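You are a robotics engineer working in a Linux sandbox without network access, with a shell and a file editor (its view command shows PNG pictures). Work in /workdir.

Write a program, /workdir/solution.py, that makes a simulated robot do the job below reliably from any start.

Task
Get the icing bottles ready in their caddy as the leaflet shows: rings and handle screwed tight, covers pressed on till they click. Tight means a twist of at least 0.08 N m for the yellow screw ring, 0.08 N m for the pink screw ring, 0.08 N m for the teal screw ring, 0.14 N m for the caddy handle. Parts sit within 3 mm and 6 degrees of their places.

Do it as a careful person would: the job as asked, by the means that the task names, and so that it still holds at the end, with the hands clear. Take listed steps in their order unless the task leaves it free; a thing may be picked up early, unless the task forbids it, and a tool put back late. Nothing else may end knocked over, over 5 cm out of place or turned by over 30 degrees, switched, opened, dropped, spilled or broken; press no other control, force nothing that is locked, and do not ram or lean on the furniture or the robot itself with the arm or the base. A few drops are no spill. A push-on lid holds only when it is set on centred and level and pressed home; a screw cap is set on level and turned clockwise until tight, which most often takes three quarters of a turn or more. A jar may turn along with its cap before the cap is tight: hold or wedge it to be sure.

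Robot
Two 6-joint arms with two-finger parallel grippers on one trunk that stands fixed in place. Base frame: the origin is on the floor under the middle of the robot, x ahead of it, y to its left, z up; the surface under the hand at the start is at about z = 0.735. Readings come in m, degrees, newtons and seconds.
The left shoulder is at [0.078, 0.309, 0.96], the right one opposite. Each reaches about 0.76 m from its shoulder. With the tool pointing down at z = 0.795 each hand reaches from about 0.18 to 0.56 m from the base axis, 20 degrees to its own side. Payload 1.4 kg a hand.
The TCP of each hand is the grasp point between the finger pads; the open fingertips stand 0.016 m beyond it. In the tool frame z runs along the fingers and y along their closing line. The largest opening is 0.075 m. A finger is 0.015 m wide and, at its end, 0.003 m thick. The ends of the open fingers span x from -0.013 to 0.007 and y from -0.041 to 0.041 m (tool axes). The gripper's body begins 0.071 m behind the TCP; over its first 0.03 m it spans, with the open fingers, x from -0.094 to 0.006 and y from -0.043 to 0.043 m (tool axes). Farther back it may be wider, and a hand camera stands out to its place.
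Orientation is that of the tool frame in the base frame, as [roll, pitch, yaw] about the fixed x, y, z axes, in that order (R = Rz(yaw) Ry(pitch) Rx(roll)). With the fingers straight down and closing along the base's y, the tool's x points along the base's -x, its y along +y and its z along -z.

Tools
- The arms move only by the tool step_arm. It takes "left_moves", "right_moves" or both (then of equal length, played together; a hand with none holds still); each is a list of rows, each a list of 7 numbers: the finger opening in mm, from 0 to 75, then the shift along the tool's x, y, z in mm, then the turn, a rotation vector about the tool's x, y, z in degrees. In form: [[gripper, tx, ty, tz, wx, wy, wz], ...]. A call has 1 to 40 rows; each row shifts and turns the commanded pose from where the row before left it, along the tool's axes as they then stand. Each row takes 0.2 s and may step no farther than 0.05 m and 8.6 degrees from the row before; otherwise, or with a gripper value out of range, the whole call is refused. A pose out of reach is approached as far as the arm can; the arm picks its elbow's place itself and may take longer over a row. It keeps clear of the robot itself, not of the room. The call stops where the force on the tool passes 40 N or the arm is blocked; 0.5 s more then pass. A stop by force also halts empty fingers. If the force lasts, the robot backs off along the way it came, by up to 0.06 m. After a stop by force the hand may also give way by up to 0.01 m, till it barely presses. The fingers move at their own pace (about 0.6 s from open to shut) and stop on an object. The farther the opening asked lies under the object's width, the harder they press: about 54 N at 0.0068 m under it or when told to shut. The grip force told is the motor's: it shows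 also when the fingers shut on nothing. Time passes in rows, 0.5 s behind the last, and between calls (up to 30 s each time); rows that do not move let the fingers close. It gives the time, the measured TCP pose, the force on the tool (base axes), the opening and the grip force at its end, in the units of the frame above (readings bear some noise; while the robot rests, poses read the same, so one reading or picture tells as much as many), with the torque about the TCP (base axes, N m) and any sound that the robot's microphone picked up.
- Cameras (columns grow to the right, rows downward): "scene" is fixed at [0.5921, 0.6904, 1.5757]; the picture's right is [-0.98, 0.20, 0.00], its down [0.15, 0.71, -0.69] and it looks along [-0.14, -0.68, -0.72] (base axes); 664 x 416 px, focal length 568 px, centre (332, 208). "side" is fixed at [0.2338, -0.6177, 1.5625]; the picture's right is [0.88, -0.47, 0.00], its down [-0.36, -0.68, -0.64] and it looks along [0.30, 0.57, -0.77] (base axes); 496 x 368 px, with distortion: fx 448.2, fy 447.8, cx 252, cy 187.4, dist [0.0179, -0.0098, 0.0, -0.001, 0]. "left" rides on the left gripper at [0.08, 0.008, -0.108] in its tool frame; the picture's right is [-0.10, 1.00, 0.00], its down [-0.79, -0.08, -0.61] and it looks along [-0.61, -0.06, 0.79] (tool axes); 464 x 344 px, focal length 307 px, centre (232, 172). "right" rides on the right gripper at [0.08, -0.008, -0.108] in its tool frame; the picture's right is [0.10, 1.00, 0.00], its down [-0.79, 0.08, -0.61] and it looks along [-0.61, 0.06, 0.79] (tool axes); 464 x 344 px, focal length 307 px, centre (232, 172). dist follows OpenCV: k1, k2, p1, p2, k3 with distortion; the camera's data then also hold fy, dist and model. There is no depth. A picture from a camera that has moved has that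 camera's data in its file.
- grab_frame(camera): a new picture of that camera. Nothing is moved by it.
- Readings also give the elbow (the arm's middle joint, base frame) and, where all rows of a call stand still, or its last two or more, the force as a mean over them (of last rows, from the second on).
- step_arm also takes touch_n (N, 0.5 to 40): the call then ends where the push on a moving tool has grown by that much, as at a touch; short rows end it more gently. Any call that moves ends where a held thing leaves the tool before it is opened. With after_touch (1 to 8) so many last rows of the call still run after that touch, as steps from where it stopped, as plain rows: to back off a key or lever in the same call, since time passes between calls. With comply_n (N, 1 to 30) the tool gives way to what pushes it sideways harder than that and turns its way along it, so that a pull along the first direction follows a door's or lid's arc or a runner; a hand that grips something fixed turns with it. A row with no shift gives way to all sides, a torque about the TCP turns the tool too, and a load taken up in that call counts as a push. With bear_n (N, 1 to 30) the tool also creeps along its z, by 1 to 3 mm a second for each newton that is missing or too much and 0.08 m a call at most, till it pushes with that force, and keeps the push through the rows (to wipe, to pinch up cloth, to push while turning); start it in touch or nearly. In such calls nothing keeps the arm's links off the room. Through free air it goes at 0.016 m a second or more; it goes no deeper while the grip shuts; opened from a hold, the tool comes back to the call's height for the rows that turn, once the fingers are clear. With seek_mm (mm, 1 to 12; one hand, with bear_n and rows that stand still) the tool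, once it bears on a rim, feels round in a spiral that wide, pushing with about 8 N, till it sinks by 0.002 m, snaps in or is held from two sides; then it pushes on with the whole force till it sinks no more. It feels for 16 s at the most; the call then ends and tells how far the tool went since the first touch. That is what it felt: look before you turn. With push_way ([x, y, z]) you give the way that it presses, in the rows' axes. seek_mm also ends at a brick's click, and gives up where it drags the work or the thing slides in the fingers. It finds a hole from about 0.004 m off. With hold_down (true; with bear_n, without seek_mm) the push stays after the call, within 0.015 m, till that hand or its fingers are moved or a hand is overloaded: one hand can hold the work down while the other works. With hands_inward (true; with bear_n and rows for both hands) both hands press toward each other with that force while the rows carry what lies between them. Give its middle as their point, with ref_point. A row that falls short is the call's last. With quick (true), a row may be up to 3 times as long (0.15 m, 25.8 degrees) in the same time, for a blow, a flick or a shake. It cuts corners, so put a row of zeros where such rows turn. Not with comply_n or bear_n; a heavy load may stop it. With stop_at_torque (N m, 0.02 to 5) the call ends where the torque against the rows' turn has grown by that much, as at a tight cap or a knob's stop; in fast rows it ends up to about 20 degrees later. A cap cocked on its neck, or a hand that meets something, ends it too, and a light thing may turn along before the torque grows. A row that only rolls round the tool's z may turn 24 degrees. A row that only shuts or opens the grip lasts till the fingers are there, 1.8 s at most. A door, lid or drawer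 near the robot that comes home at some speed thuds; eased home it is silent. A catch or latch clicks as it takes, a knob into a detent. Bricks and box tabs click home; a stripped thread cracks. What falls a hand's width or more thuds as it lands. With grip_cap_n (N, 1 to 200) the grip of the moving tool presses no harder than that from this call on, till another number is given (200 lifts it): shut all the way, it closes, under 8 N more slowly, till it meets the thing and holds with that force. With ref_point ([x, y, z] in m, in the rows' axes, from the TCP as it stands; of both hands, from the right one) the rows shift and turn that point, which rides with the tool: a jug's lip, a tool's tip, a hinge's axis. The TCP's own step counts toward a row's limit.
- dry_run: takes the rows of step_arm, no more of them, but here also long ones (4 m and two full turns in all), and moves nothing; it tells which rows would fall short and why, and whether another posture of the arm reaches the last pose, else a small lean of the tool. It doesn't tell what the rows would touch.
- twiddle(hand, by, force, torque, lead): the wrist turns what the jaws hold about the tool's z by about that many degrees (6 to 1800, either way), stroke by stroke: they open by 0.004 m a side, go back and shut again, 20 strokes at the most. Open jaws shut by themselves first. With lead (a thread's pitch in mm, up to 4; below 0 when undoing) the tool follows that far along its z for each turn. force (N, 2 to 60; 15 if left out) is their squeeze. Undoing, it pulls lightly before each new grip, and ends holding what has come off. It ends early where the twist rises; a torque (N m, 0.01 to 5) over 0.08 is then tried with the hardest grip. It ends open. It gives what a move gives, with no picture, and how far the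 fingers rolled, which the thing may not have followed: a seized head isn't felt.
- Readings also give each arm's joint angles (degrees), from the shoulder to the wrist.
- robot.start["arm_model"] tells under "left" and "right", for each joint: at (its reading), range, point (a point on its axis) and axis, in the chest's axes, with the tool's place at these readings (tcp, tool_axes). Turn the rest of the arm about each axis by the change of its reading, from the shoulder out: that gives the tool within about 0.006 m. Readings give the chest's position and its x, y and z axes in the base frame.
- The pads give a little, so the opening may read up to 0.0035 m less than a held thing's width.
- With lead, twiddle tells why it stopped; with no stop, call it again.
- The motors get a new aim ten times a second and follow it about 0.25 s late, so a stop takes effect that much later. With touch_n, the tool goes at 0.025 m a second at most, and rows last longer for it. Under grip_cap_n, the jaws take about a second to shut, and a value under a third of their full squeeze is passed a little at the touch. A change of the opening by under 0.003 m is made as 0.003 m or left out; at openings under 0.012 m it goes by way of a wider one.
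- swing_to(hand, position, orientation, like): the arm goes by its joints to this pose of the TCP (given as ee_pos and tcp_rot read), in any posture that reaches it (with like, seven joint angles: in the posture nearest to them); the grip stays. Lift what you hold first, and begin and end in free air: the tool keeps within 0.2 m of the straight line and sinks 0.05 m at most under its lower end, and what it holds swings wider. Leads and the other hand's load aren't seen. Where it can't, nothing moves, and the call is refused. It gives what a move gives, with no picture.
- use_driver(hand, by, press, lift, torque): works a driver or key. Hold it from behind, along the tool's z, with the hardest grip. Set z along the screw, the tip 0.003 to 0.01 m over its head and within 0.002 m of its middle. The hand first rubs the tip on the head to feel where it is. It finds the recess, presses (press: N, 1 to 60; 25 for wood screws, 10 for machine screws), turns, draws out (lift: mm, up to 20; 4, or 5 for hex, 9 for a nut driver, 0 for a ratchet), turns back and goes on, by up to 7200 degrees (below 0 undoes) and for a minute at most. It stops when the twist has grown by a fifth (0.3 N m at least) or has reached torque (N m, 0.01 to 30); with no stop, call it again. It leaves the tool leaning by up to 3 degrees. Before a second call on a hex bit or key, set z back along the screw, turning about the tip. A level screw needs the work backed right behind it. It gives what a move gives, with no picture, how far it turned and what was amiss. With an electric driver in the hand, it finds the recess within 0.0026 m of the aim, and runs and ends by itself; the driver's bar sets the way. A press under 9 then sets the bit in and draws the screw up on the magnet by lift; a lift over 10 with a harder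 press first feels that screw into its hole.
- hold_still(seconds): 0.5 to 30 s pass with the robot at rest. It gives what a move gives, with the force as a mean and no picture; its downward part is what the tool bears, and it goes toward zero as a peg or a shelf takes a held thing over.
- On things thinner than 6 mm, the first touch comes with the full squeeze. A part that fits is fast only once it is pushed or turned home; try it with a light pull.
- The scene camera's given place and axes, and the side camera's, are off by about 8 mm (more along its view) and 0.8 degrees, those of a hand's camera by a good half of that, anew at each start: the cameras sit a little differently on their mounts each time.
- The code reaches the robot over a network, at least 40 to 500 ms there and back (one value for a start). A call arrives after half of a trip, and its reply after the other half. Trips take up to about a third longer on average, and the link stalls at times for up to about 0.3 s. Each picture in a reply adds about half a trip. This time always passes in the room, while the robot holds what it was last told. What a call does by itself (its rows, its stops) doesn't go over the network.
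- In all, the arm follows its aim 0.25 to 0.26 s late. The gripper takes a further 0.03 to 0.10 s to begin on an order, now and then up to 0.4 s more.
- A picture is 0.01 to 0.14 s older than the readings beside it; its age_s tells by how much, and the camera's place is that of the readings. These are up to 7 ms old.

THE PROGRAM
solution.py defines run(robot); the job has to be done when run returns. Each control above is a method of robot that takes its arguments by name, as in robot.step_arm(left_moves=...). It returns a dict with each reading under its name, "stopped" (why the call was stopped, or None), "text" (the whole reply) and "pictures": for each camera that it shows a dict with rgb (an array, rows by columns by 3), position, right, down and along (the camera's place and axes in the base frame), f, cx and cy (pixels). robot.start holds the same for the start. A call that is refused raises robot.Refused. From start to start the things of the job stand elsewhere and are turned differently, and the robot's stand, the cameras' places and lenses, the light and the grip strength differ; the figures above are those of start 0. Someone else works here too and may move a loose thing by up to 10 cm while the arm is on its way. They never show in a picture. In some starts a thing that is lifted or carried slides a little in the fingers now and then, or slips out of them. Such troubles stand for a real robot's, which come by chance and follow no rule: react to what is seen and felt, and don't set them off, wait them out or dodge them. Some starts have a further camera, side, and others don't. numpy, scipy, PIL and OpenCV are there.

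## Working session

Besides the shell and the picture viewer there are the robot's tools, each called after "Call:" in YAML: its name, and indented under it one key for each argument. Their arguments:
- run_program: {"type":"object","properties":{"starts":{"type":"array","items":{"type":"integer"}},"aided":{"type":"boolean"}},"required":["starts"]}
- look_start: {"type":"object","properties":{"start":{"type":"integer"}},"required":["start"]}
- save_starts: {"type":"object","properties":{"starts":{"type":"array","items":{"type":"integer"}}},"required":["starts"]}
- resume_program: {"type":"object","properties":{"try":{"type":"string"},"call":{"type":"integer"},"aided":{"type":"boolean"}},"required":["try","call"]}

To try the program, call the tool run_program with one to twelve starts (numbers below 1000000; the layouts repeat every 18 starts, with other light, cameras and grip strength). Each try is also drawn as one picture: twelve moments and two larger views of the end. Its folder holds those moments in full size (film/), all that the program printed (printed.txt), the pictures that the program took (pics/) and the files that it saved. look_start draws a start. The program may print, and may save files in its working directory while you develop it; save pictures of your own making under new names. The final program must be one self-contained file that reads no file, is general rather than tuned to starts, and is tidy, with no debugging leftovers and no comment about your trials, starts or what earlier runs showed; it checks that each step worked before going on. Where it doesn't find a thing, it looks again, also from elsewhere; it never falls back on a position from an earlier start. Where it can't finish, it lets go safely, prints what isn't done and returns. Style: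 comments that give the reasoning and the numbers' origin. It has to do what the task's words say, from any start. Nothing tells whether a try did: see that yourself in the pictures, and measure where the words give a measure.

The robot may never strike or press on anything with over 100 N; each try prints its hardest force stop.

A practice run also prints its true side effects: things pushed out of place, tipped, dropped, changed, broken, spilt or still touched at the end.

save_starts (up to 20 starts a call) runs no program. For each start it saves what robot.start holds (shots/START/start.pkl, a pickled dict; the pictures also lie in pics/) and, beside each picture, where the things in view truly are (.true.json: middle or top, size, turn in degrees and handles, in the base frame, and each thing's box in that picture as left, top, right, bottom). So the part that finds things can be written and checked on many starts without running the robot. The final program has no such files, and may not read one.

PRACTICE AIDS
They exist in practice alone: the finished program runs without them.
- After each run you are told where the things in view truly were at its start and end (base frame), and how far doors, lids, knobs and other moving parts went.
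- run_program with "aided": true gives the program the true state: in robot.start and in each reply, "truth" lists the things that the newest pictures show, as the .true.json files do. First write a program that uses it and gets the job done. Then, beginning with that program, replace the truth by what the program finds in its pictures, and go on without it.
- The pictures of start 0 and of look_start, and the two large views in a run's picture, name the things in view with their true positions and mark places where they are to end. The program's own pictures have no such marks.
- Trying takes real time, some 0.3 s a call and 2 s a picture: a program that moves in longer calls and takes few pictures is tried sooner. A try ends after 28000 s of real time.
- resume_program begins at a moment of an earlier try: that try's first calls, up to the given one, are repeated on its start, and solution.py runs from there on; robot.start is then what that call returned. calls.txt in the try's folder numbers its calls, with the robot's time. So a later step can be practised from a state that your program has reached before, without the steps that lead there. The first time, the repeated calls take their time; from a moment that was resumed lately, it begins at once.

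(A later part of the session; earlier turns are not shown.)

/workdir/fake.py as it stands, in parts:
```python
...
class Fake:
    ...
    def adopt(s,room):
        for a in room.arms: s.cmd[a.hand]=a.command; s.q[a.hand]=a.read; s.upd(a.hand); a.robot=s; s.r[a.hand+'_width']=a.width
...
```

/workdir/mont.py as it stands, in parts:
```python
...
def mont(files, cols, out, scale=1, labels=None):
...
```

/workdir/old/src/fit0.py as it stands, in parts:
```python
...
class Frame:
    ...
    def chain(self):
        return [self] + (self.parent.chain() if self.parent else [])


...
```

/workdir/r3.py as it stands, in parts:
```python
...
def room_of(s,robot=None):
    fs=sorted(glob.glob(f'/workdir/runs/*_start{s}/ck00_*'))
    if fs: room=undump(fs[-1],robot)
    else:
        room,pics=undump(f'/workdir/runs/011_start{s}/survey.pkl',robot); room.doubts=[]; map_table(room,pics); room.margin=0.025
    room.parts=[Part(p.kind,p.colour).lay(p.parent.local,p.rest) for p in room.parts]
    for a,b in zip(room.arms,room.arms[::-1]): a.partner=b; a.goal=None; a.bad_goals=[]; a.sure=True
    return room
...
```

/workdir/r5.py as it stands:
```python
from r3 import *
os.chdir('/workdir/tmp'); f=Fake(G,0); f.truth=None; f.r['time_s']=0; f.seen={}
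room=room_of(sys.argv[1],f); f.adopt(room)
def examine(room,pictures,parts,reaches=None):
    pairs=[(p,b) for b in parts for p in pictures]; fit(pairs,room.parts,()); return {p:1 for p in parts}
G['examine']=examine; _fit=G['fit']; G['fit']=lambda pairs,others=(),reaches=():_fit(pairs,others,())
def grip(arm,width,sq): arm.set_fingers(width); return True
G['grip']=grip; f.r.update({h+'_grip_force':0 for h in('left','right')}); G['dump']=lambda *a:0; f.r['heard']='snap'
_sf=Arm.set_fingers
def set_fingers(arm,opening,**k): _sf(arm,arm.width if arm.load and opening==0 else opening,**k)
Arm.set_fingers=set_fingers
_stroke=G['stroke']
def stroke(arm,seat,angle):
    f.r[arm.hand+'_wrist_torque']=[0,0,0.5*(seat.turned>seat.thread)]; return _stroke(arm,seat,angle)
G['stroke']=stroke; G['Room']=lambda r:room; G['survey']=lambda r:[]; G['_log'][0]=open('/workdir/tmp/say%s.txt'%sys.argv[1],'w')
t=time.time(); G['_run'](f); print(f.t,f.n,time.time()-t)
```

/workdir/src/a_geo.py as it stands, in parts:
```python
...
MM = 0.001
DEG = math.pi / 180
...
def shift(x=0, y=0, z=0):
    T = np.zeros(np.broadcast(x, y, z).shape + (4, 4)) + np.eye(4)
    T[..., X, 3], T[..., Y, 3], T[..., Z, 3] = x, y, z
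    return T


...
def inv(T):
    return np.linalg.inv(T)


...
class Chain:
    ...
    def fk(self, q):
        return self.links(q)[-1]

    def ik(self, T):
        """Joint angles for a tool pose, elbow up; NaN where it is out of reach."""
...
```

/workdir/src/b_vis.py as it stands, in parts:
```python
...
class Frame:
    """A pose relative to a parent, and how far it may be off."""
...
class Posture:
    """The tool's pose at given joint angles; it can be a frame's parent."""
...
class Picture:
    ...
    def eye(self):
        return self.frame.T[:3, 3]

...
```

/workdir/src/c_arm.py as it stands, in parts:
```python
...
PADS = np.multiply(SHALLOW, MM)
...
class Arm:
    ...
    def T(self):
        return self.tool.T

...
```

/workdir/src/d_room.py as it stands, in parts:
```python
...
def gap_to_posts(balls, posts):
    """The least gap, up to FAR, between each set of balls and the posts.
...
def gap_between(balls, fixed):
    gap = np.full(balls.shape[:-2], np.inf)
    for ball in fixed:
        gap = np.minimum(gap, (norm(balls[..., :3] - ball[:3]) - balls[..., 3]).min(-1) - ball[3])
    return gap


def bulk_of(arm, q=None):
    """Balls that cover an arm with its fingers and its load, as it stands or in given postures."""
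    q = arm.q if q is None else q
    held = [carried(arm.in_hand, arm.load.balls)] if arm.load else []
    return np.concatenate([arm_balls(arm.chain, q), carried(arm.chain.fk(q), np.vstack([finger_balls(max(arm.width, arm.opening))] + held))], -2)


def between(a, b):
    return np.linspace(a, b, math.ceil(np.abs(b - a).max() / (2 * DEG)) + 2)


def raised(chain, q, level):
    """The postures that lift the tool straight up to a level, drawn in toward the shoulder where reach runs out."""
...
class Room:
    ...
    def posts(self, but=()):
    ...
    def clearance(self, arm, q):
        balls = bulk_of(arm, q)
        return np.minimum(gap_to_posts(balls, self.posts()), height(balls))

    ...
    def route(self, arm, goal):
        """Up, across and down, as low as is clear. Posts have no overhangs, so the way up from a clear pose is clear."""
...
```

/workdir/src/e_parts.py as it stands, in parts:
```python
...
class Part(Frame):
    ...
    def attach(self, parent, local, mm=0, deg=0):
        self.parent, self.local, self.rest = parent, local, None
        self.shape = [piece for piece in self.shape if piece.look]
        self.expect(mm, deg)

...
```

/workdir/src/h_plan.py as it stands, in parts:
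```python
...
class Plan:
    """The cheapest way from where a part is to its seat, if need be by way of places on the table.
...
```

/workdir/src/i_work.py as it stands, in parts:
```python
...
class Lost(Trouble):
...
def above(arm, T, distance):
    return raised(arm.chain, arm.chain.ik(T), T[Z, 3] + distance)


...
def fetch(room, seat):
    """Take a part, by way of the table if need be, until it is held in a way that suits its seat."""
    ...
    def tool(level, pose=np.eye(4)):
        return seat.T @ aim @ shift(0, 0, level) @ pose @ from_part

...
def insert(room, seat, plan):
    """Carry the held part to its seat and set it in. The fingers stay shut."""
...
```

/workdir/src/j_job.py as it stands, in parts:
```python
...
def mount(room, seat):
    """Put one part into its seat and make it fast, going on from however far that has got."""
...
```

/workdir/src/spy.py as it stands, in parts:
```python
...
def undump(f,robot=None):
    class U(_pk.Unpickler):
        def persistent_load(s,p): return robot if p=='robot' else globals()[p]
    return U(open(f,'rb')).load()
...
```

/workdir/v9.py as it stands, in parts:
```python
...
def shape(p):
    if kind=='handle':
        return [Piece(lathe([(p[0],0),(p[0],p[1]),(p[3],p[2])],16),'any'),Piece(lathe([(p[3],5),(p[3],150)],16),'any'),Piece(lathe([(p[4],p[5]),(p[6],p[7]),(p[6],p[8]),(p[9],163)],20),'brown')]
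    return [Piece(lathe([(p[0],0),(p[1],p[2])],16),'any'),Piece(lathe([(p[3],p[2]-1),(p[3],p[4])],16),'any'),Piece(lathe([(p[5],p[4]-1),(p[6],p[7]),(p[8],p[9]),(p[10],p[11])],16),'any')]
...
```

```bash
cd /workdir; cat > k5.py <<'EOF'
from r3 import *
for s in (1,10):
    room=undump(glob.glob(f'runs/018_start{s}/ck12_*')[0],None); seat=room.seats[0]; p=seat.part
    P=Plan(room,p,seat); a=P.arm
    a.q=raised(a.chain,a.chain.ik(P.tool),P.tool[2,3]+0.05)[-1]; a.tool=Frame(np.eye(4),Posture(a.chain,a.q)); a.load=p; a.width=P.width; a.opening=0
    p.attach(Frame(shift(*PADS),a.tool),inv(shift(*PADS))@P.in_hand)
    P=Plan(room,p,seat); print(s,a.hand,P.rest,P.cost)
    goal=above(a,P.tool,seat.depth+0.018)[-1]; print(a.q/DEG,goal/DEG, a.T[:3,3].round(2).tolist(),P.tool[:3,3].round(2).tolist())
    for level in min(a.T[Z,3],a.chain.fk(goal)[Z,3])+np.arange(0,0.4,0.04):
        up,down=raised(a.chain,a.q,level),raised(a.chain,goal,level); ac=between(up[-1],down[-1]); b=bulk_of(a,ac)
        c=room.clearance(a,ac); k=c.argmin(); posts=room.posts(); g=[gap_to_posts(b[k],[q]) for q in posts]; j=int(np.argmin(g))
        ball=np.argmin(gap_to_posts(b[k][:,None],[posts[j]]))
        print('%.2f up %.2f down %.2f c %.0f at %d/%d post %d %s ball %d/%d'%(level,a.chain.fk(up[-1])[2,3],a.chain.fk(down[-1])[2,3],c.min()/MM,k,len(c),j,np.round(posts[j],2).tolist(),ball,b.shape[1]))
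EOF
python3 k5.py
```

```text
1 right None 3.0405199774515714
[  68.2   71.4   35.2   61.2   98.6 -101.7] [ 34.0  17.1 128.0 -39.7  64.6  -7.3] [0.34, 0.21, 0.81] [0.43, 0.03, 0.92]
0.81 up 0.81 down 0.95 c -25 at 38/53 post 14 [0.49, 0.04, 0.49, 0.04, 0.03, 0.82] ball 86/102
0.85 up 0.85 down 0.95 c -23 at 42/57 post 14 [0.49, 0.04, 0.49, 0.04, 0.03, 0.82] ball 86/102
0.89 up 0.89 down 0.95 c -24 at 43/59 post 14 [0.49, 0.04, 0.49, 0.04, 0.03, 0.82] ball 86/102
0.93 up 0.93 down 0.95 c -24 at 44/62 post 14 [0.49, 0.04, 0.49, 0.04, 0.03, 0.82] ball 86/102
0.97 up 0.97 down 0.97 c -17 at 35/60 post 26 [0.49, 0.04, 0.49, 0.04, 0.02, 0.84] ball 86/102
1.01 up 1.01 down 1.01 c -0 at 0/55 post 1 [0.0, -0.05, 0.0, 0.05, 0.1, 2.0] ball 0/102
1.05 up 1.05 down 1.05 c -5 at 0/51 post 1 [0.0, -0.05, 0.0, 0.05, 0.1, 2.0] ball 1/102
1.09 up 1.06 down 1.09 c -7 at 0/48 post 1 [0.0, -0.05, 0.0, 0.05, 0.1, 2.0] ball 2/102
1.13 up 1.06 down 1.13 c -8 at 0/48 post 1 [0.0, -0.05, 0.0, 0.05, 0.1, 2.0] ball 2/102
1.17 up 1.06 down 1.17 c -9 at 0/48 post 1 [0.0, -0.05, 0.0, 0.05, 0.1, 2.0] ball 2/102
10 left None 2.4596269029414786
[ 65.2  64.1  52.5  74.0 111.2 -34.1] [ 38.3  18.4 116.7 -19.6 119.8  10.1] [0.32, -0.05, 0.81] [0.5, 0.05, 0.92]
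0.81 up 0.81 down 0.95 c -24 at 32/49 post 12 [0.51, 0.05, 0.51, 0.05, 0.09, 0.76] ball 86/102
0.85 up 0.85 down 0.95 c -13 at 32/53 post 12 [0.51, 0.05, 0.51, 0.05, 0.09, 0.76] ball 86/102
0.89 up 0.89 down 0.95 c -5 at 35/53 post 12 [0.51, 0.05, 0.51, 0.05, 0.09, 0.76] ball 86/102
0.93 up 0.93 down 0.95 c 2 at 38/53 post 12 [0.51, 0.05, 0.51, 0.05, 0.09, 0.76] ball 86/102
0.97 up 0.96 down 0.97 c 3 at 44/50 post 17 [0.48, 0.09, 0.48, 0.09, 0.03, 0.82] ball 86/102
1.01 up 0.96 down 1.01 c 6 at 0/46 post 1 [0.0, -0.05, 0.0, 0.05, 0.1, 2.0] ball 1/102
1.05 up 0.96 down 1.05 c 7 at 0/41 post 1 [0.0, -0.05, 0.0, 0.05, 0.1, 2.0] ball 1/102
1.09 up 0.96 down 1.09 c 7 at 0/37 post 1 [0.0, -0.05, 0.0, 0.05, 0.1, 2.0] ball 1/102
1.13 up 0.96 down 1.13 c 7 at 0/32 post 1 [0.0, -0.05, 0.0, 0.05, 0.1, 2.0] ball 1/102
1.17 up 0.96 down 1.17 c 7 at 0/27 post 1 [0.0, -0.05, 0.0, 0.05, 0.1, 2.0] ball 1/102
```

```bash
cd /workdir; grep survey runs/018_start*/say.txt | cut -c10-; awk '/^== step 0/,/^== step 1 /' runs/018_start15/say.txt | grep -v "in hand" | cut -c1-170 | head -44
```

```text
start1/say.txt:survey errors 0 1 1 1 1 2 0 0 1 1 1 1 1 1 0
start10/say.txt:survey errors 1 1 1 2 2 1 1 1 1 1 1 1 1 1 1
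start13/say.txt:survey errors 1 1 1 1 1 2 1 1 1 1 2 2 0 1 2
start14/say.txt:survey errors 0 1 0 1 0 1 1 1 0 1 2 0 1 1 0
start15/say.txt:survey errors 1 2 1 1 5 2 2 2 1 3 0 2 2 1 1
start16/say.txt:survey errors 0 1 0 0 0 1 1 0 1 1 2 1 1 1 1
start17/say.txt:survey errors 0 1 1 1 2 2 1 1 1 1 2 1 1 1 1
start2/say.txt:survey errors 0 1 1 0 1 1 0 0 1 1 1 1 0 1 1
start4/say.txt:survey errors 1 0 1 1 1 0 1 0 1 2 2 2 1 0 1
start5/say.txt:survey errors 1 1 2 1 1 3 1 2 2 2 1 2 0 2 2
start7/say.txt:survey errors 1 1 1 1 1 1 1 1 1 1 1 1 1 1 1
start8/say.txt:survey errors 1 0 1 2 11 0 1 0 0 1 2 1 0 1 0
== step 0 pink bottle t 219 call 124
pick pink bottle left lean 56 cost 6.4 rest None
   fit@129 bot 0.31(146) fix [-0.8  0.1 -0.4] | err [ 1.2  0.3 -0.1] y-40 t0 foot 0
   fit@131 bot 0.32(155) fix [-0.8  0.3 -0.4] | err [ 0.5 -0.5 -0.1] y-40 t0 foot 0
   fit@133 bot 0.43(205) fix [-0.8 -0.2 -0.4] | err [ 2.1  0.8 -0.1] y-40 t0 foot 0
  at [ 0.2  0.7 -0.4] [-0.7 -0.3  0.0]
  grip width 43.9 of 44.0 force 30.6
   fit@138 bot 0.37(204) fix [-0.8 -0.2 -0.4] | err [ 2.2  0.1 -0.5] y-40 t0 foot 49
  lead 3 [2.2 2.3 1.9 1.6]
  watch d 0.27 angle 92 az -87 elev 10 shown 1.00 arm 0.0 cost 4.3
   fit@151 bot 0.28(133)/0.27(200) cad 0.34(406)/0.00(0) fix [0.0 0.3 0.3] [-0.1 -0.9  0.8] | err [ 2.6 -0.9 -1.2] y-1 t10 foot 50
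  over [-3.7  4.5 20.7  2.2 -0.0 -0.4]
   fit@154 bot 0.29(135)/0.30(199) cad 0.34(389)/0.00(0) fix [0.1 0.4 0.5] [-0.6 -1.6  1.4] | err [ 2.3 -1.8 -0.8] y0 t8 foot 39
  over [-3.2 -0.1  9.3  0.2 -0.3 -0.0]
   fit@157 bot 0.24(134)/0.29(199) cad 0.31(366)/0.00(0) fix [0.2 0.3 0.6] [-1.1 -2.2  1.3] | err [ 2.8 -1.8 -1.5] y0 t8 foot 33
  over [-0.6  1.7  2.5  0.1 -0.2 -0.1]
   fit@160 bot 0.31(133)/0.29(199) cad 0.34(389)/0.00(0) fix [0.4 0.4 0.5] [-2.3 -2.2  1.1] | err [ 3.2 -2.4 -0.2] y0 t9 foot 38
  over [-2.0  0.9  8.9 -0.2  0.2 -0.1]
  slid [ 0.9 -7.9 23.0 -1.0  0.9  0.1] [-1.4  1.0 -0.6] [ 2.6 -2.6  0.2] y0 t3 foot 29
  NO ENTRY
   fit@165 bot 0.32(134)/0.28(200) cad 0.31(390)/0.00(0) fix [0.6 0.3 0.6] [-2.6 -2.5  1.3] | err [ 2.7 -3.0  0.1] y0 t3 foot 44
  over [  0.6 -10.7  13.2  -7.7  -5.2  -0.1]
   fit@168 bot 0.28(132)/0.29(199) cad 0.32(382)/0.00(0) fix [0.7 0.2 0.7] [-2.4 -2.7  1.4] | err [ 3.0 -3.2 -0.7] y0 t9 foot 37
  over [ 0.7  0.7  7.7  0.2 -0.3  0.0]
  slid [ 0.2 -7.7 23.0 -0.8  0.9  0.0] [ 1.1 -0.6 -0.7] [ 3.0 -3.1  0.2] y0 t2 foot 29
  NO ENTRY
   fit@173 bot 0.29(134)/0.34(199) cad 0.29(387)/0.00(0) fix [0.9 0.3 0.8] [-3.0 -3.1  1.2] | err [ 3.0 -3.2 -0.1] y0 t3 foot 44
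  over [  0.6 -10.4  12.9  -7.5  -5.4  -0.1]
   fit@176 bot 0.27(133)/0.29(199) cad 0.27(368)/0.00(0) fix [0.9 0.2 0.6] [-2.8 -3.4  1.7] | err [ 3.8 -3.2 -0.1] y0 t9 foot 35
  over [-1.6  1.1  5.8  0.4 -0.1 -0.2]
  slid [ 0.6 -7.3 24.2 -1.1  0.9  0.2] [-0.4  0.2  0.4] [ 3.6 -3.4  0.5] y1 t3 foot 30
  NO ENTRY
   fit@181 bot 0.28(133)/0.36(200) cad 0.30(387)/0.00(0) fix [1.0 0.2 0.9] [-3.3 -3.7  1.4] | err [ 3.9 -3.7  0.5] y1 t3 foot 44
  over [ 1.9 -9.3 13.4 -7.8 -5.5  0.1]
   fit@184 bot 0.26(132)/0.29(199) cad 0.27(374)/0.00(0) fix [1.0 0.2 0.9] [-3.5 -3.9  1.5] | err [ 3.9 -4.8 -0.5] y0 t9 foot 36
  over [-0.7  1.4  6.5  0.3  0.3  0.0]
  slid [  1.3 -10.9  24.6  -1.4   0.6   0.3] [-0.3  0.4  0.6] [ 4.2 -3.9  1.0] y1 t3 foot 30
  NO ENTRY
   fit@189 bot 0.27(128)/0.33(203) cad 0.26(390)/0.00(0) fix [1.2 0.2 0.8] [-3.9 -3.8  0.8] | err [ 3.4 -3.5  0.4] y1 t3 foot 47
  over [  0.6 -14.4  16.8  -9.6  -5.4   0.2]
   fit@192 bot 0.28(132)/0.30(200) cad 0.28(384)/0.00(0) fix [1.0 0.0 1.0] [-2.5 -3.9  2.1] | err [ 4.4 -4.0  0.8] y0 t9 foot 37
  over [-1.0  0.3  8.8  1.2  0.0  0.1]
  slid [ 2.0 -8.4 23.6 -1.1  0.8  0.2] [-0.4 -0.5  1.1] [ 4.5 -4.0  0.1] y1 t2 foot 30
  NO ENTRY
```

```bash
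cd /workdir; cat mont.py | head -20; python3 -c "
from dev import *
ims=[cv2.imread('runs/018_start15/fits/%s.jpg'%n)[...,::-1] for n in ('0160_0','0160_1')]
mont(ims,2,'tmp/a.png')"; awk '/^== step 0/,/^== step 1 /' runs/018_start15/say.txt | grep -v "in hand" | cut -c1-170 | tail -14
```

```text
import sys, numpy as np
from PIL import Image, ImageDraw
def mont(files, cols, out, scale=1, labels=None):
    ims=[Image.open(f).convert('RGB') if isinstance(f,str) else Image.fromarray(f) for f in files]
    ims=[im.resize((int(im.width*scale),int(im.height*scale)),Image.LANCZOS) for im in ims]
    w=max(i.width for i in ims); h=max(i.height for i in ims)
    rows=(len(ims)+cols-1)//cols
    M=Image.new('RGB',(w*cols,h*rows))
    for k,im in enumerate(ims):
        d=ImageDraw.Draw(im)
        lab=labels[k] if labels else (files[k][-30:] if isinstance(files[k],str) else str(k))
        d.text((3,3),lab,fill=(255,0,0))
        M.paste(im,((k%cols)*w,(k//cols)*h))
    M.save(out)
if __name__=='__main__':
    mont(sys.argv[4:],int(sys.argv[2]),sys.argv[1],float(sys.argv[3]))
  lead 2 [2.7 2.4 1.8 inf]
  watch d 0.33 angle 101 az -147 elev 28 shown 1.00 arm 0.0 cost 4.6
   fit@214 bot 0.44(129)/0.30(200) cad 0.41(358)/0.35(164) fix [-0.8 -0.2  0.4] [-0.1  1.2 -1.5] | err [ 1.7 -0.7  1.4] y-89 t8 foot 52
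  over [ 5.3  4.1 23.5 -0.1 -0.0  0.6]
   fit@217 bot 0.43(128)/0.37(201) cad 0.38(344)/0.36(186) fix [-0.1  0.2  0.6] [-0.6  0.9 -1.1] | err [2.0 0.2 0.5] y-89 t8 foot 39
  over [-0.1  0.7 10.4 -0.0  0.3 -0.0]
  slid [-0.4 -1.5 10.0  0.2 -0.7  0.3] [-1.5  1.4 -1.7] [ 0.7 -2.3  0.7] y-89 t1 foot 17
  entered [ 0.6 -0.3 -0.3 -0.3 -0.3 -0.0] [-0.9  1.3 -1.2] [ 2.0 -0.6 -0.7] y-89 t1 foot 8
   fit@223 bot 0.33(79)/0.41(171) cad 0.41(337)/0.27(161) fix [1.0 0.7 0.8] [-1.8  1.3 -1.4] | err [ 2.4 -0.8  0.6] y-89 t1 foot 8
  seen [ 0.6  0.6  0.9  0.3 -0.4  0.4]
  watch d 0.32 angle 108 az -147 elev 25 shown 1.00 arm 0.0 cost 3.4
   fit@227 bot 0.32(112)/0.31(140) cad 0.41(337)/0.00(0) fix [1.5 0.7 0.9] [-2.7  1.8 -1.9] | err [ 3.4 -0.0  0.8] y-89 t0 foot 8
  final [ 1.3  0.6  1.1  0.1 -0.6  0.8] 0.31 [ 2.6 -0.5 -0.3] y-89 t0 foot 8
== step 1 yellow bottle t 454 call 227
```

View /workdir/tmp/a.png

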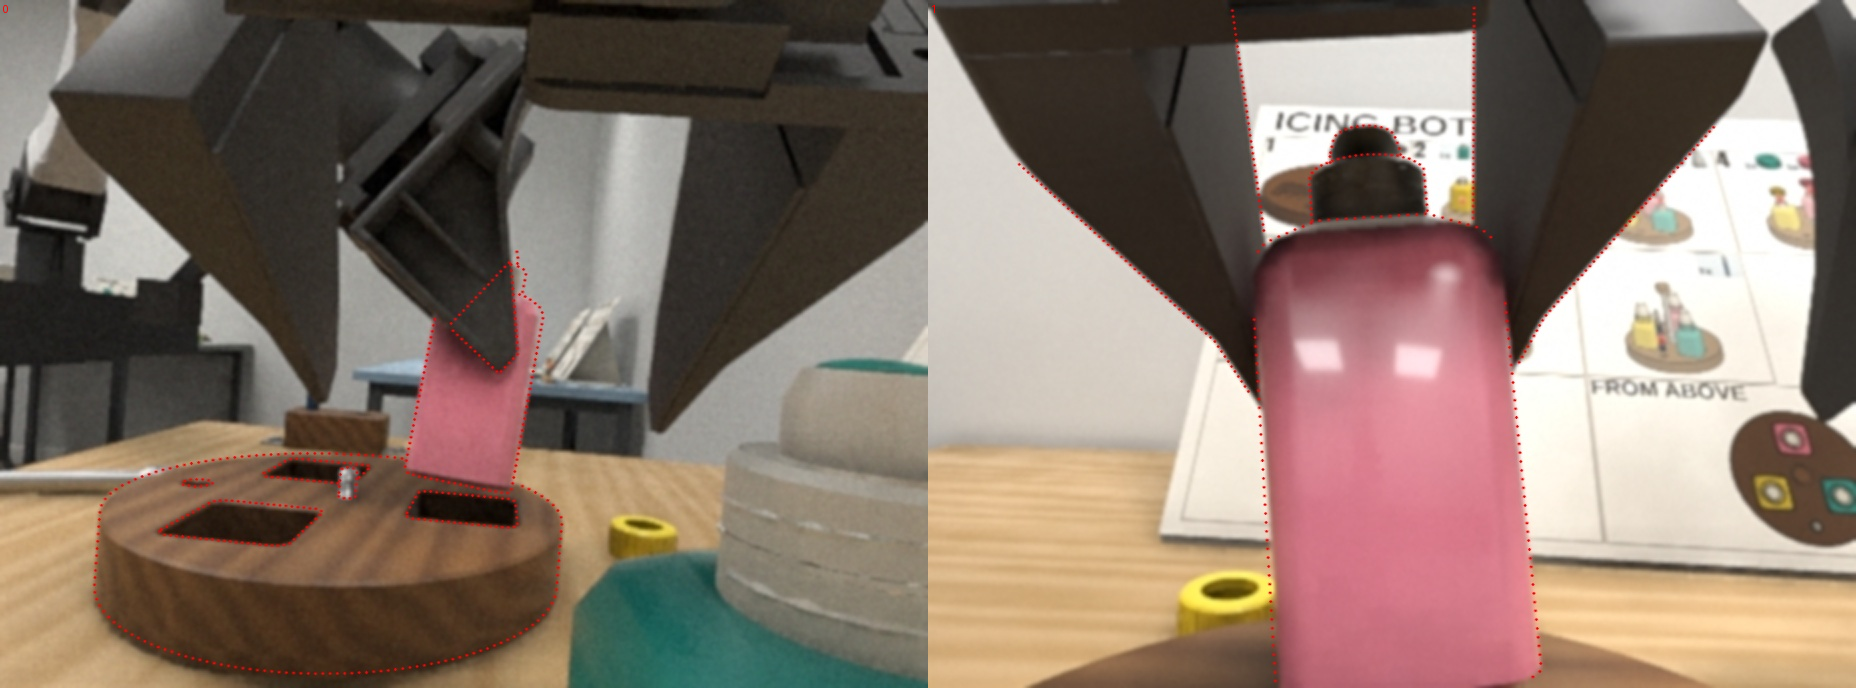

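```bash
cd /workdir; awk '/^== step 4/,/^== step 5 /' runs/018_start13/say.txt | cut -c1-200 | grep -v "  over"| tail -32; echo; awk '/^== step 13/,0' runs/018_start2/say.txt | cut -c1-170 | grep "pick\|watch\|dropped\|slid\|NO\|entered"
```

```text
  entered [ 0.2 -0.0 -1.2  0.1 -0.0  0.0] [-0.2  0.6 -0.1] [ 0.4 -2.1 -1.8] y-167 t1 foot 102
   fit@329 noz 0.29(10)/0.42(94) cad 0.29(139)/0.37(174) bot 0.34(102)/0.36(115) fix [-1.2 -0.2 -0.6] [-1.3 -3.5 -0.9] | err [-3.1 -0.9  1.2] y-167 t1 foot 102
  in hand [-0.0  0.1 -3.7  0.1  3.8 -0.0] width 17.5 0.39
  seen [-2.7  3.2  1.8  2.4  2.1  0.6]
  NO ENTRY
   fit@332 noz 0.16(18)/0.36(96) cad 0.27(139)/0.40(180) bot 0.35(118)/0.31(141) fix [-1.0 -0.1 -0.6] [-1.0 -3.8 -1.0] | err [-3.9 -1.5  1.1] y-167 t1 foot 119
  in hand [ 0.2  0.1 -3.8  0.1  3.7 -0.0] width 17.5 0.32
   fit@335 noz 0.12(20)/0.40(86) cad 0.27(138)/0.40(135) bot 0.35(111)/0.27(151) fix [-0.9  0.1 -0.4] [-1.2 -3.7 -0.3] | err [-2.1 -3.0 -0.6] y-168 t14 foot 112
  in hand [-1.2  0.1 -2.0  0.1  4.9 -0.0] width 17.5 0.34
  dropped False [-0.7  0.9 -0.7  1.8  1.6 -0.5] [-0.7 -0.4  1.0] [-2.7 -2.7 -0.3] y-168 t12 foot 107
  slid [-0.3  2.0  1.6  0.5 -0.0  0.3] [-1.6  1.5 -0.2] [-1.8 -2.6 -0.0] y-168 t4 foot 102
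  entered [-0.5  2.3  1.2  0.1 -0.3  0.3] [ 0.6 -0.1 -0.4] [-1.2 -2.4 -0.5] y-168 t5 foot 102
   fit@347 noz 0.21(12)/0.38(93) cad 0.28(138)/0.38(171) bot 0.37(102)/0.34(120) fix [-1.0 -0.1 -0.5] [-0.9 -4.7 -0.2] | err [-2.8 -2.7 -0.0] y-168 t5 foot 102
  in hand [-0.4  0.1 -2.9  0.1  5.2 -0.0] width 17.5 0.35
  seen [-2.7  3.0  1.7  0.3 -0.3  0.2]
  NO ENTRY
   fit@350 noz 0.13(23)/0.38(90) cad 0.28(138)/0.37(167) bot 0.38(118)/0.24(159) fix [-0.9 -0.0 -0.5] [-1.2 -4.9 -0.8] | err [-2.8 -2.7  0.1] y-168 t5 foot 123
  in hand [-0.8  0.1 -2.8  0.0  5.6 -0.0] width 17.5 0.32
   fit@353 noz 0.30(21)/0.32(78) cad 0.27(137)/0.41(120) bot 0.40(113)/0.25(160) fix [-0.8  0.2 -0.4] [-1.4 -4.5 -0.1] | err [-0.8 -4.2 -1.1] y-167 t15 foot 114
  in hand [-3.3 -0.0 -0.9 -0.1  3.8  0.0] width 17.5 0.31
   fit@356 noz 0.36(21)/0.30(78) cad 0.27(137)/0.41(139) bot 0.38(113)/0.25(144) fix [-0.7  0.0 -0.4] [-0.9 -5.0  0.7] | err [ 0.0 -4.8 -1.7] y-167 t14 foot 114
  in hand [-3.3  0.0 -0.7  0.0  3.8 -0.0] width 17.5 0.31
  dropped True [-0.5  0.1 -4.2  0.4  0.4 -0.1] [-0.1  0.7  0.4] [ 0.2 -4.2 -0.8] y-167 t13 foot 105
  slid [ 1.5 -0.3  0.1  0.8  0.2  0.2] [-0.3  0.5 -0.5] [ 0.2 -3.8 -1.7] y-168 t3 foot 102
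  entered [ 0.2  0.6 -0.9  0.2 -0.1  0.1] [ 0.2 -0.2 -0.9] [-0.5 -4.3 -2.7] y-168 t4 foot 102
   fit@364 noz 0.15(16)/0.44(89) cad 0.25(138)/0.36(171) bot 0.38(102)/0.36(118) fix [-0.6  0.1 -0.4] [-1.5 -5.3 -0.2] | err [-3.0 -3.5 -0.5] y-168 t4 foot 102
  in hand [-0.8  0.1 -2.6 -0.1  4.8  0.0] width 17.5 0.38
  seen [-2.5  2.9  1.3  0.9  0.2  0.2]
  watch d 0.33 angle 91 az -87 elev 24 shown 1.00 arm 0.0 cost 3.3
   fit@368 noz 0.32(60)/0.37(106) cad 0.26(137)/0.36(130) bot 0.44(97)/0.33(126) fix [-0.5  0.0 -0.4] [-1.4 -5.3 -0.4] | err [-0.6 -4.1 -0.2] y-168 t0 foot 102
  final [-0.4  0.2  0.6 -1.0 -0.3  0.0] 0.35 [ 0.1 -4.4 -0.8] y-168 t0 foot 102
== step 5 nozzle t 662 call 368

pick brush left lean 8 cost 1.1 rest None
  watch d 0.33 angle 82 az -88 elev 10 shown 1.00 arm 0.0 cost 4.9
  dropped False [ 2.4  0.3 -0.1  0.0 -0.1  0.1] [-1.6  2.1  0.1] [ 0.6 -0.9 -0.7] y-131 t12 foot 28
  slid [ 3.0  1.6 23.1  1.6 -0.7  0.4] [-0.7 -0.2  3.7] [-0.5 -2.3 -0.6] y-130 t1 foot 30
  NO ENTRY
  dropped True [ 0.2  0.3 -0.4 -0.1  0.3  0.3] [-2.5  1.1  1.0] [-0.3 -1.1 -0.1] y-130 t12 foot 28
  slid [ 2.2  3.8 23.1  1.7 -0.7  0.4] [ 0.5 -1.0  4.3] [-0.3 -1.8 -0.6] y-130 t0 foot 30
  NO ENTRY
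  dropped True [1.0 2.0 0.5 0.7 0.2 0.2] [-1.6  1.9 -0.2] [-0.9 -2.4 -0.0] y-131 t12 foot 29
  slid [ 0.7 -0.3 14.0  0.2 -0.5  0.3] [-0.2  0.5  0.1] [-0.5 -2.4  1.3] y-131 t1 foot 19
  entered [ 0.6  0.0  2.0 -0.2 -0.2  0.1] [ 0.0 -1.3 -0.1] [-0.9 -1.9  0.3] y-131 t2 foot 8
  watch d 0.33 angle 94 az -88 elev 4 shown 1.00 arm 0.0 cost 3.9
```

```bash
cd /workdir; awk '/^== step 4/,/^== step 5 /' runs/018_start13/say.txt | cut -c1-200 | head -18; python3 -c "
from dev import *
ims=[cv2.imread('runs/018_start13/fits/%s.jpg'%n)[100:500,230:700,::-1] for n in ('0329_0','0329_1')]
mont([np.ascontiguousarray(i) for i in ims],2,'tmp/a.png',1.5)"; echo; for s in 2 13 14 15 16 17 1 5 7 4 8 10; do awk '/^== step/{st=$4} /fit@.*cad/{ if((st=="nozzle"||st=="handle") && prev!="f") n=gsub(/\//,"/",$3); else n=-1; line=$0; if(n>=0) printf "%s%d ", substr(st,1,1), n+1 } /^==/{printf "|"}' runs/018_start$s/say.txt | tr -s '|'; echo; done
```

```text
== step 4 nozzle t 494 call 269
pick nozzle left lean 12 cost 0.6 rest None
   fit@275 noz 0.19(104) fix [-0.1 -0.0 -0.2] | err [ 1.3  0.0 -0.2] y169 t0 foot 0
   fit@277 noz 0.21(111) fix [-0.1 -0.2 -0.3] | err [ 1.9  0.5 -0.2] y169 t0 foot 0
   fit@279 noz 0.29(124) fix [-0.2 -0.0 -0.3] | err [ 1.0  0.4 -0.2] y169 t0 foot 0
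  at [ 0.8 -1.8  2.6] [-0.2  0.6 -0.1]
   fit@284 noz 0.44(73) fix [-0.2 -0.0 -0.3] | err [ 1.3 -1.2 -2.3] y168 t1 foot 49
  in hand [-4.3 -0.0 -1.0  0.1 -1.6 -0.0] width 17.5 0.41
  lead 0 [0.4 inf]
  watch d 0.30 angle 68 az -137 elev 10 shown 0.75 arm 0.0 cost 6.5
  watch d 0.33 angle 101 az -87 elev 22 shown 0.62 arm 0.0 cost 6.8
   fit@293 noz 0.16(16)/0.36(90) cad 0.33(141)/0.35(151) bot 0.35(117)/0.22(156) fix [0.0 0.1 0.0] [-0.8 -0.5 -0.0] | err [-2.7  0.8  1.3] y-166 t9 foot 126
  in hand [-0.2  0.1 -3.5  0.1  2.3 -0.0] width 17.5 0.32
  over [-1.8  0.9 18.8  3.1  2.5  0.9]
   fit@296 noz 0.45(21)/0.29(76) cad 0.34(140)/0.38(138) bot 0.32(113)/0.26(161) fix [-0.2  0.0 -0.1] [-1.8 -0.8 -0.8] | err [ 1.2 -1.0  0.1] y-167 t12 foot 114
  in hand [-3.8  0.1 -0.8  0.1 -0.3 -0.0] width 17.5 0.31
  over [ 3.5 -5.6  5.4 -2.0 -1.5 -0.7]
   fit@299 noz 0.22(21)/0.32(74) cad 0.33(140)/0.37(158) bot 0.37(118)/0.22(147) fix [-0.3 -0.1 -0.2] [-0.9 -0.2 -0.3] | err [ 1.2 -1.0 -0.1] y-167 t10 foot 116

|n2 n2 n2 n2 |n2 n2 n2 n2 n2 |n2 n2 n2 n2 n2 |h2 h2 h2 h2 |
|n2 n2 n2 n2 |n2 n2 n2 n2 n2 n2 n2 n2 n2 n2 n2 n2 n2 n2 n2 n2 n2 |n3 n3 n3 n2 |
|n2 n2 n2 n2 |n3 n3 n3 n2 |n3 n3 n3 n2 |h2 h2 h2 h2 |
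|n3 n3 n3 n2 |n3 n3 n2 n2 |n2 n2 n3 n2 |h2 h2 h2 h2 |
|n3 n3 n3 n2 |n3 n3 n3 n2 |n2 n3 n3 n3 n2 |h2 h2 h2 h2 |
|n2 n2 n2 n2 n2 |n2 n2 n2 n2 n2 |n2 n2 n2 n2 |h2 h2 h2 h2 h2 h2 |
|n3 n3 n3 n2 |n3 n3 n3 n2 |n2 n2 n2 n2 |h2 h2 h2 h2 |
|n2 n2 n2 n2 |n2 n2 n2 n2 |n3 n3 n3 n2 |
|n2 n2 n2 n2 |n3 n3 n3 n2 |n2 n2 n3 n2 |
|n2 n2 n2 n2 n2 |n3 n2 n3 n2 |n3 n3 n3 n2 |
|n2 n2 n2 n2 |n2 n2 n2 n2 |n2 n2 n2 n2 |
|n3 n3 n3 n3 n3 n2 |n2 n2 n2 n2 |n2 n2 n2 n2 |h2 h2 h2 h2 |
```

View /workdir/tmp/a.png

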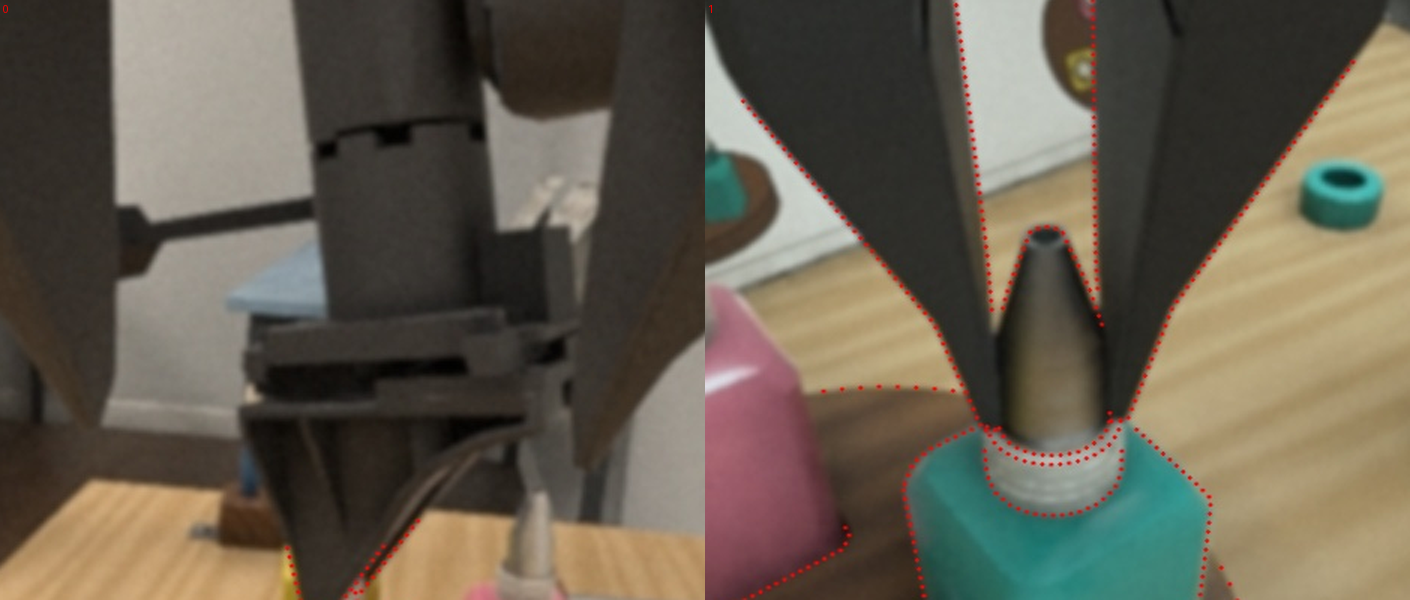

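```bash
cd /workdir; cat > r6.py <<'EOF'
import sys
src=open('/workdir/r5.py').read().rsplit('t=time.time()',1)[0]; exec(src)
room=undump(glob.glob('/workdir/runs/%s/ck%02d_*'%(sys.argv[2],int(sys.argv[3])))[0],f); f.adopt(room)
_cr=G['clear_route']
def cr(room,arm,q):
    r=_cr(room,arm,q)
    if r is None and sys._getframe(1).f_code.co_name=='look_at_seat':
        try:
            legs=room.route(arm,q); print('from',arm.q/DEG,arm.T[:3,3].round(2).tolist(),'to',q/DEG,arm.chain.fk(q)[:3,3].round(2).tolist())
            for l in legs: print('   ',(gap_between(bulk_of(arm,l),bulk_of(arm.partner))[np.linspace(0,len(l)-1,8).astype(int)]/MM).round(),arm.chain.fk(l[-1])[2,3].round(2))
        except Trouble as e: print(e)
    return r
G['clear_route']=cr
mount(room,room.seats[0]) if room.seats[0].part.kind!='handle' else insert(room,room.seats[0],fetch(room,room.seats[0]))
EOF
python3 r6.py 13 018_start13 4 | head -12;  python3 r6.py 13 018_start14 12 | head -12
```

```text
Traceback (most recent call last):
  File "/workdir/r6.py", line 3, in <module>
    room=undump(glob.glob('/workdir/runs/%s/ck%02d_*'%(sys.argv[2],int(sys.argv[3])))[0],f); f.adopt(room)
  File "/workdir/src/spy.py", line 39, in undump
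    return U(open(f,'rb')).load()
           ~~~~~~~~~~~~~~~~~~~~^^
  File "/workdir/src/spy.py", line 32, in _blank
    def _blank(c): return object.__new__(c)
                          ~~~~~~~~~~~~~~^^^
TypeError: object.__new__(X): X is not a type object (function)
Traceback (most recent call last):
  File "/workdir/r6.py", line 3, in <module>
    room=undump(glob.glob('/workdir/runs/%s/ck%02d_*'%(sys.argv[2],int(sys.argv[3])))[0],f); f.adopt(room)
  File "/workdir/src/spy.py", line 39, in undump
    return U(open(f,'rb')).load()
           ~~~~~~~~~~~~~~~~~~~~^^
  File "/workdir/src/spy.py", line 32, in _blank
    def _blank(c): return object.__new__(c)
                          ~~~~~~~~~~~~~~^^^
TypeError: object.__new__(X): X is not a type object (function)
```

```bash
cd /workdir; python3 - <<'EOF'
s=open('r5.py').read().replace("room=room_of(sys.argv[1],f); f.adopt","room=room_of(sys.argv[1],f) if len(sys.argv)<4 else undump(glob.glob('/workdir/runs/%s/ck%02d_*'%(sys.argv[2],int(sys.argv[3])))[0],f); f.adopt"); open('r5.py','w').write(s)
s=open('r6.py').read().split('\n'); del s[2]; open('r6.py','w').write('\n'.join(s))
EOF
python3 r6.py 13 018_start13 4 | head -12;  python3 r6.py 13 018_start14 12 | head -12
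```

```text
from [ 20.5  36.3  65.0  64.2  52.1 -67.0] [0.47, -0.07, 0.96] to [ 39.5   7.3 117.2  12.2  81.1 -10.2] [0.37, -0.02, 0.94]
    [94.0 85.0 78.0 73.0 71.0 73.0 77.0 84.0] 0.94
from [ 20.5  36.3  65.0  64.2  52.1 -67.0] [0.47, -0.07, 0.96] to [ 39.5   7.3 117.2  12.2  81.1 -10.2] [0.37, -0.02, 0.94]
    [94.0 86.0 80.0 76.0 73.0 73.0 77.0 84.0] 0.94
from [ 20.5  36.3  65.0  64.2  52.1 -67.0] [0.47, -0.07, 0.96] to [ 39.5   7.3 117.2  12.2  81.1 -10.2] [0.37, -0.02, 0.94]
    [86.0 80.0 76.0 74.0 74.0 77.0 84.0 93.0] 0.94
from [ 21.5  54.2  59.1  53.6  45.1 -73.2] [0.52, -0.03, 0.86] to [ 24.4  20.2 106.7  21.0  62.7 -37.3] [0.44, -0.08, 0.89]
    [81.0 77.0 71.0 68.0 66.0 67.0 71.0 77.0] 0.89
from [ 21.5  54.2  59.1  53.6  45.1 -73.2] [0.52, -0.03, 0.86] to [ 24.4  20.2 106.7  21.0  62.7 -37.3] [0.44, -0.08, 0.89]
    [78.0 74.0 69.0 67.0 66.0 67.0 70.0 77.0] 0.89
from [ 21.5  54.2  59.1  53.6  45.1 -73.2] [0.52, -0.03, 0.86] to [ 24.4  20.2 106.7  21.0  62.7 -37.3] [0.44, -0.08, 0.89]
    [77.0 74.0 69.0 67.0 66.0 66.0 70.0 76.0] 0.89
from [ 21.5  54.2  59.1  53.6  45.1 -73.2] [0.52, -0.03, 0.86] to [ 24.4  20.2 106.7  21.0  62.7 -37.3] [0.44, -0.08, 0.89]
    [78.0 74.0 70.0 68.0 66.0 67.0 70.0 77.0] 0.89
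from [ 21.5  54.2  59.1  53.6  45.1 -73.2] [0.52, -0.03, 0.86] to [ 24.4  20.2 106.7  21.0  62.7 -37.3] [0.44, -0.08, 0.89]
    [75.0 71.0 66.0 64.0 64.0 66.0 72.0 79.0] 0.89
```

```bash
cd /workdir; grep -B5 -A1 "TROUBLE turning" runs/018_start5/say.txt | cut -c1-190; echo; for s in 2 13 14 15 16 17 1 5 7 4 8 10; do echo -n "$s: "; awk '/^   turn/{a=b; b=c; c=$2"/"$8} /^  final/{ if(c!="") printf "[%s %s %s f%s] ", a,b,c,$NF; a=b=c=""}' runs/018_start$s/say.txt; echo; done; cat runs/018_start*/say.txt | grep "^   press" | awk '{print $2, /snap/}' | sort | uniq -c
```

```text
   turn 1730 trail 1.0 M 0.33 twist 0.24 [-1.3  0.7  0.0] [ 0.6  0.3 -0.2] y176 t0 foot 91 ] y-177 t0 foot 8 
   turn 1750 trail 0.6 M 0.17 twist 0.13 [4.0 1.3 1.0] [ 0.6  0.3 -1.2] y176 t0 foot 91 ] y-177 t0 foot 8 
   turn 1770 trail 0.9 M 0.25 twist 0.20 [9.0 0.4 0.9] [ 0.6  0.3 -1.2] y176 t0 foot 91 ] y-177 t0 foot 8 
   turn 1790 trail 0.5 M 0.09 twist 0.08 [ 8.7 -4.4 -1.0] [-5.4  1.3 -2.2] y179 t4 foot 91 ] y-174 t4 foot 8 
   turn 1810 trail 0.9 M 0.00 twist 0.07 [ 13.0 -10.0   2.7] [-5.4  2.3 -2.2] y179 t4 foot 92 ] y-174 t4 foot 8 
TROUBLE turning the pink ring was stopped: stopped in row 1 (left hand): the held thing left the tool; the commanded pose is now the measured one ['stopped in row 1 (left hand): the held thi
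  regrip left lean 30 angle 90 cost 2.5
--
   turn 1675 trail 0.3 M 0.08 twist 0.06 [-0.7  0.6  0.1] [ 1.2  1.6 -1.4] y154 t0 foot 92 0.9] y3 t0 foot 8 
   turn 1695 trail 0.8 M 0.21 twist 0.16 [-0.5  1.0  0.1] [ 0.2  1.6 -1.5] y135 t0 foot 92 0.9] y3 t0 foot 8 
   turn 1700 trail 1.0 M 0.16 twist 0.16 [-0.3  1.2  0.1] [ 0.2  1.6 -1.5] y130 t0 foot 92 0.9] y3 t0 foot 8 
   turn 1720 trail 2.0 M 0.25 twist 0.28 [-3.3 -2.7 -0.1] [ 1.2  1.6 -0.5] y127 t0 foot 91 0.9] y3 t0 foot 8 
   turn 1740 trail 0.7 M 0.03 twist 0.07 [-9.8 -1.9  0.1] [ 1.2  1.6 -1.5] y127 t0 foot 91 0.9] y3 t0 foot 8 
TROUBLE turning the yellow ring was stopped: stopped in row 8 (left hand): the held thing left the tool; the commanded pose is now the measured one ['stopped in row 8 (left hand): the held t
  regrip left lean 15 angle 150 cost 1.4

2: [1760/0.09 1780/0.28 1800/0.23 f91] [1730/0.10 1750/0.31 1770/0.25 f91] [1695/0.08 1715/0.23 1730/0.22 f91] [1490/0.27 1510/0.27 1530/0.19 f30] 
13: [1695/0.09 1715/0.27 1730/0.30 f91] [1700/0.17 1720/0.22 1740/0.28 f91] [1700/0.15 1720/0.16 1740/0.32 f91] 
14: [1730/0.10 1750/0.22 1770/0.31 f91] [1740/0.11 1760/0.23 1780/0.29 f91] [1700/0.16 1720/0.33 1740/0.24 f91] [1420/0.06 1440/0.18 1460/0.17 f30] 
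15: [1770/0.15 1790/0.28 1810/0.20 f91] [1700/0.15 1720/0.23 1740/0.31 f91] [1740/0.15 1760/0.18 1780/0.28 f91] [1420/0.06 1440/0.16 1460/0.29 f30] 
16: [1710/0.15 1730/0.27 1750/0.25 f91] [1695/0.11 1715/0.26 1730/0.18 f91] [1695/0.14 1715/0.31 1730/0.16 f91] [1440/0.15 1460/0.29 1480/0.31 f30] 
17: [1730/0.08 1750/0.28 1770/0.30 f91] [1675/0.03 1695/0.18 1715/0.31 f91] [1675/0.08 1695/0.20 1700/0.34 f91] [1440/0.15 1460/0.31 1480/0.26 f30] 
1: [1700/0.18 1720/0.28 1740/0.22 f91] [1700/0.17 1720/0.30 1740/0.32 f91] [1675/0.04 1695/0.18 1700/0.16 f92] [1420/0.05 1440/0.18 1460/0.28 f30] 
5: [1810/0.07 1830/0.34 1850/0.20 f91] [1700/0.20 1720/0.23 1740/0.38 f91] [1740/0.07 1760/0.31 1780/0.32 f91] 
7: [1675/0.06 1695/0.17 1700/0.17 f92] [1700/0.18 1720/0.34 1740/0.20 f91] [1700/0.17 1720/0.40 1740/0.32 f91] 
4: [1700/0.11 1720/0.20 1730/0.21 f91] [1760/0.06 1780/0.24 1800/0.27 f91] [1710/0.16 1730/0.16 1750/0.25 f91] 
8: [1770/0.09 1790/0.26 1810/0.23 f91] [1675/0.05 1695/0.17 1700/0.16 f91] [1700/0.15 1720/0.29 1740/0.17 f91] 
10: [1710/0.13 1730/0.23 1750/0.16 f91] [1770/0.13 1790/0.25 1810/0.19 f91] [1720/0.15 1740/0.26 1760/0.32 f91] [1420/0.03 1440/0.17 1460/0.34 f30] 
      2 22 0
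     23 22 1
      1 26 0
      1 26 1
      1 30 0
```

```bash
cd /workdir; grep -l "press 30" runs/018_start*/say.txt; grep -h -B9 -A12 "press 30" runs/018_start*/say.txt | cut -c1-175; cat runs/018_start*/say.txt | python3 -c "
import sys,re,numpy as np
A=[]
for l in sys.stdin:
    if l.startswith('== step'): k=l.split()[3]; end=1440 if k=='handle' else 1695
    if l.startswith('   turn'):
        v=[float(x) for x in re.findall(r'-?\d+\.?\d*',l)[:7]]; A.append((v[0]-end,v[3],np.hypot(v[4],v[5])))
A=np.array(A); r=A[A[:,0]<-35]; print(len(r),'twist',np.percentile(r[:,1],[1,50,90,99,100]),'creep',np.percentile(r[:,2],[50,90,99,100]))
r=A[(A[:,0]>-35)&(A[:,1]>0.2)]; print(len(r),'creep',np.percentile(r[:,2],[50,90,99,100]))"
```

```text
runs/018_start16/say.txt
  in hand [-2.4  0.1  2.6  0.1 -1.1 -0.2] width 23.0 0.60
  over [ 0.3 -0.8  8.5  0.2 -0.1  0.2]
  entered [ 1.9  0.4  0.4 -0.1 -0.4  0.1] [ 0.4 -0.2 -0.4] [ 1.1 -0.2 -0.9] y128 t2 foot 109
   fit@948 cov 0.49(36)/0.72(38) cad 0.47(58)/0.00(0) bot 0.52(49)/0.50(83) noz 0.00(0)/0.00(0) rin 0.20(42)/0.55(101) fix [ 0.5 -0.3  0.6] [-2.1  0.2 -0.3] | err [ 0.3 -0.1 -
  in hand [-2.4  0.1  2.7  0.1 -1.5 -0.3] width 23.0 0.56
  seen [ 0.2  1.2  0.9 -0.4 -1.2 -1.4]
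  grip width 22.7 of 24.3 force 53.3
   press 22 [0.1 0.1 0.2] [ 0.1 -0.1  0.0] [ 0.1 -0.1 -1.4] y128 t2 foot 109 None None
   press 26 [0.3 0.3 0.2] [ 0.2 -0.1 -0.1] [ 0.1 -0.1 -1.4] y128 t2 foot 109 None None
   press 30 [-5.4 -5.0 -3.7] [-0.6  0.9 -0.0] [ 4.1  2.9 -2.4] y128 t1 foot 110 None stopped in row 11 (right hand): the arm was blocked (hand on something outside); the comma
  regrip left lean 15 angle 5 cost 30.4
   fit@964 cov 0.51(96) bot 0.54(58) noz 0.00(0) rin 0.21(72) fix [-0.3  0.2  0.8] | err [-0.7  0.7 -1.1] y124 t0 foot 109
   fit@966 cov 0.51(101) bot 0.56(66) noz 0.00(0) rin 0.25(75) fix [-0.4  0.2  1.2] | err [-0.2  1.0 -1.2] y124 t0 foot 109
   fit@968 cov 0.45(112) bot 0.65(68) noz 0.00(0) rin 0.26(79) fix [-0.5  0.2  1.1] | err [-0.2  0.9 -1.7] y124 t0 foot 109
  at [ 0.7 -0.2  2.6] [-0.8  0.2  0.3]
  grip width 23.0 of 24.3 force 55.1
   press 22 [ 0.3 -0.1 -1.0] [-0.0 -0.1  0.0] [-0.2  0.9 -0.7] y124 t0 foot 108 snap None
  watch d 0.30 angle 88 az -107 elev 16 shown 1.00 arm 0.0 cost 4.2
   fit@979 cov 0.42(54)/0.69(94) cad 0.53(25)/0.46(147) bot 0.57(32)/0.65(61) noz 0.00(0)/0.00(0) rin 0.21(44)/0.18(70) fix [-0.5 -0.0 -0.1] [-0.8  1.1  0.1] | err [-0.9 -0.5 
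  final [-0.4  0.7  0.7  1.3  1.0 -0.0] 0.56 [-0.7 -0.7  0.4] y125 t0 foot 108
== step 12 handle t 2603 call 979
pick handle left lean 22 cost 6.2 rest 0
612 twist [0.0011 0.05   0.08   0.1    0.11  ] creep [0.9        1.86010752 2.46305293 3.08706981]
77 creep [1.30384048 2.38875672 4.63765169 5.82151183]
```

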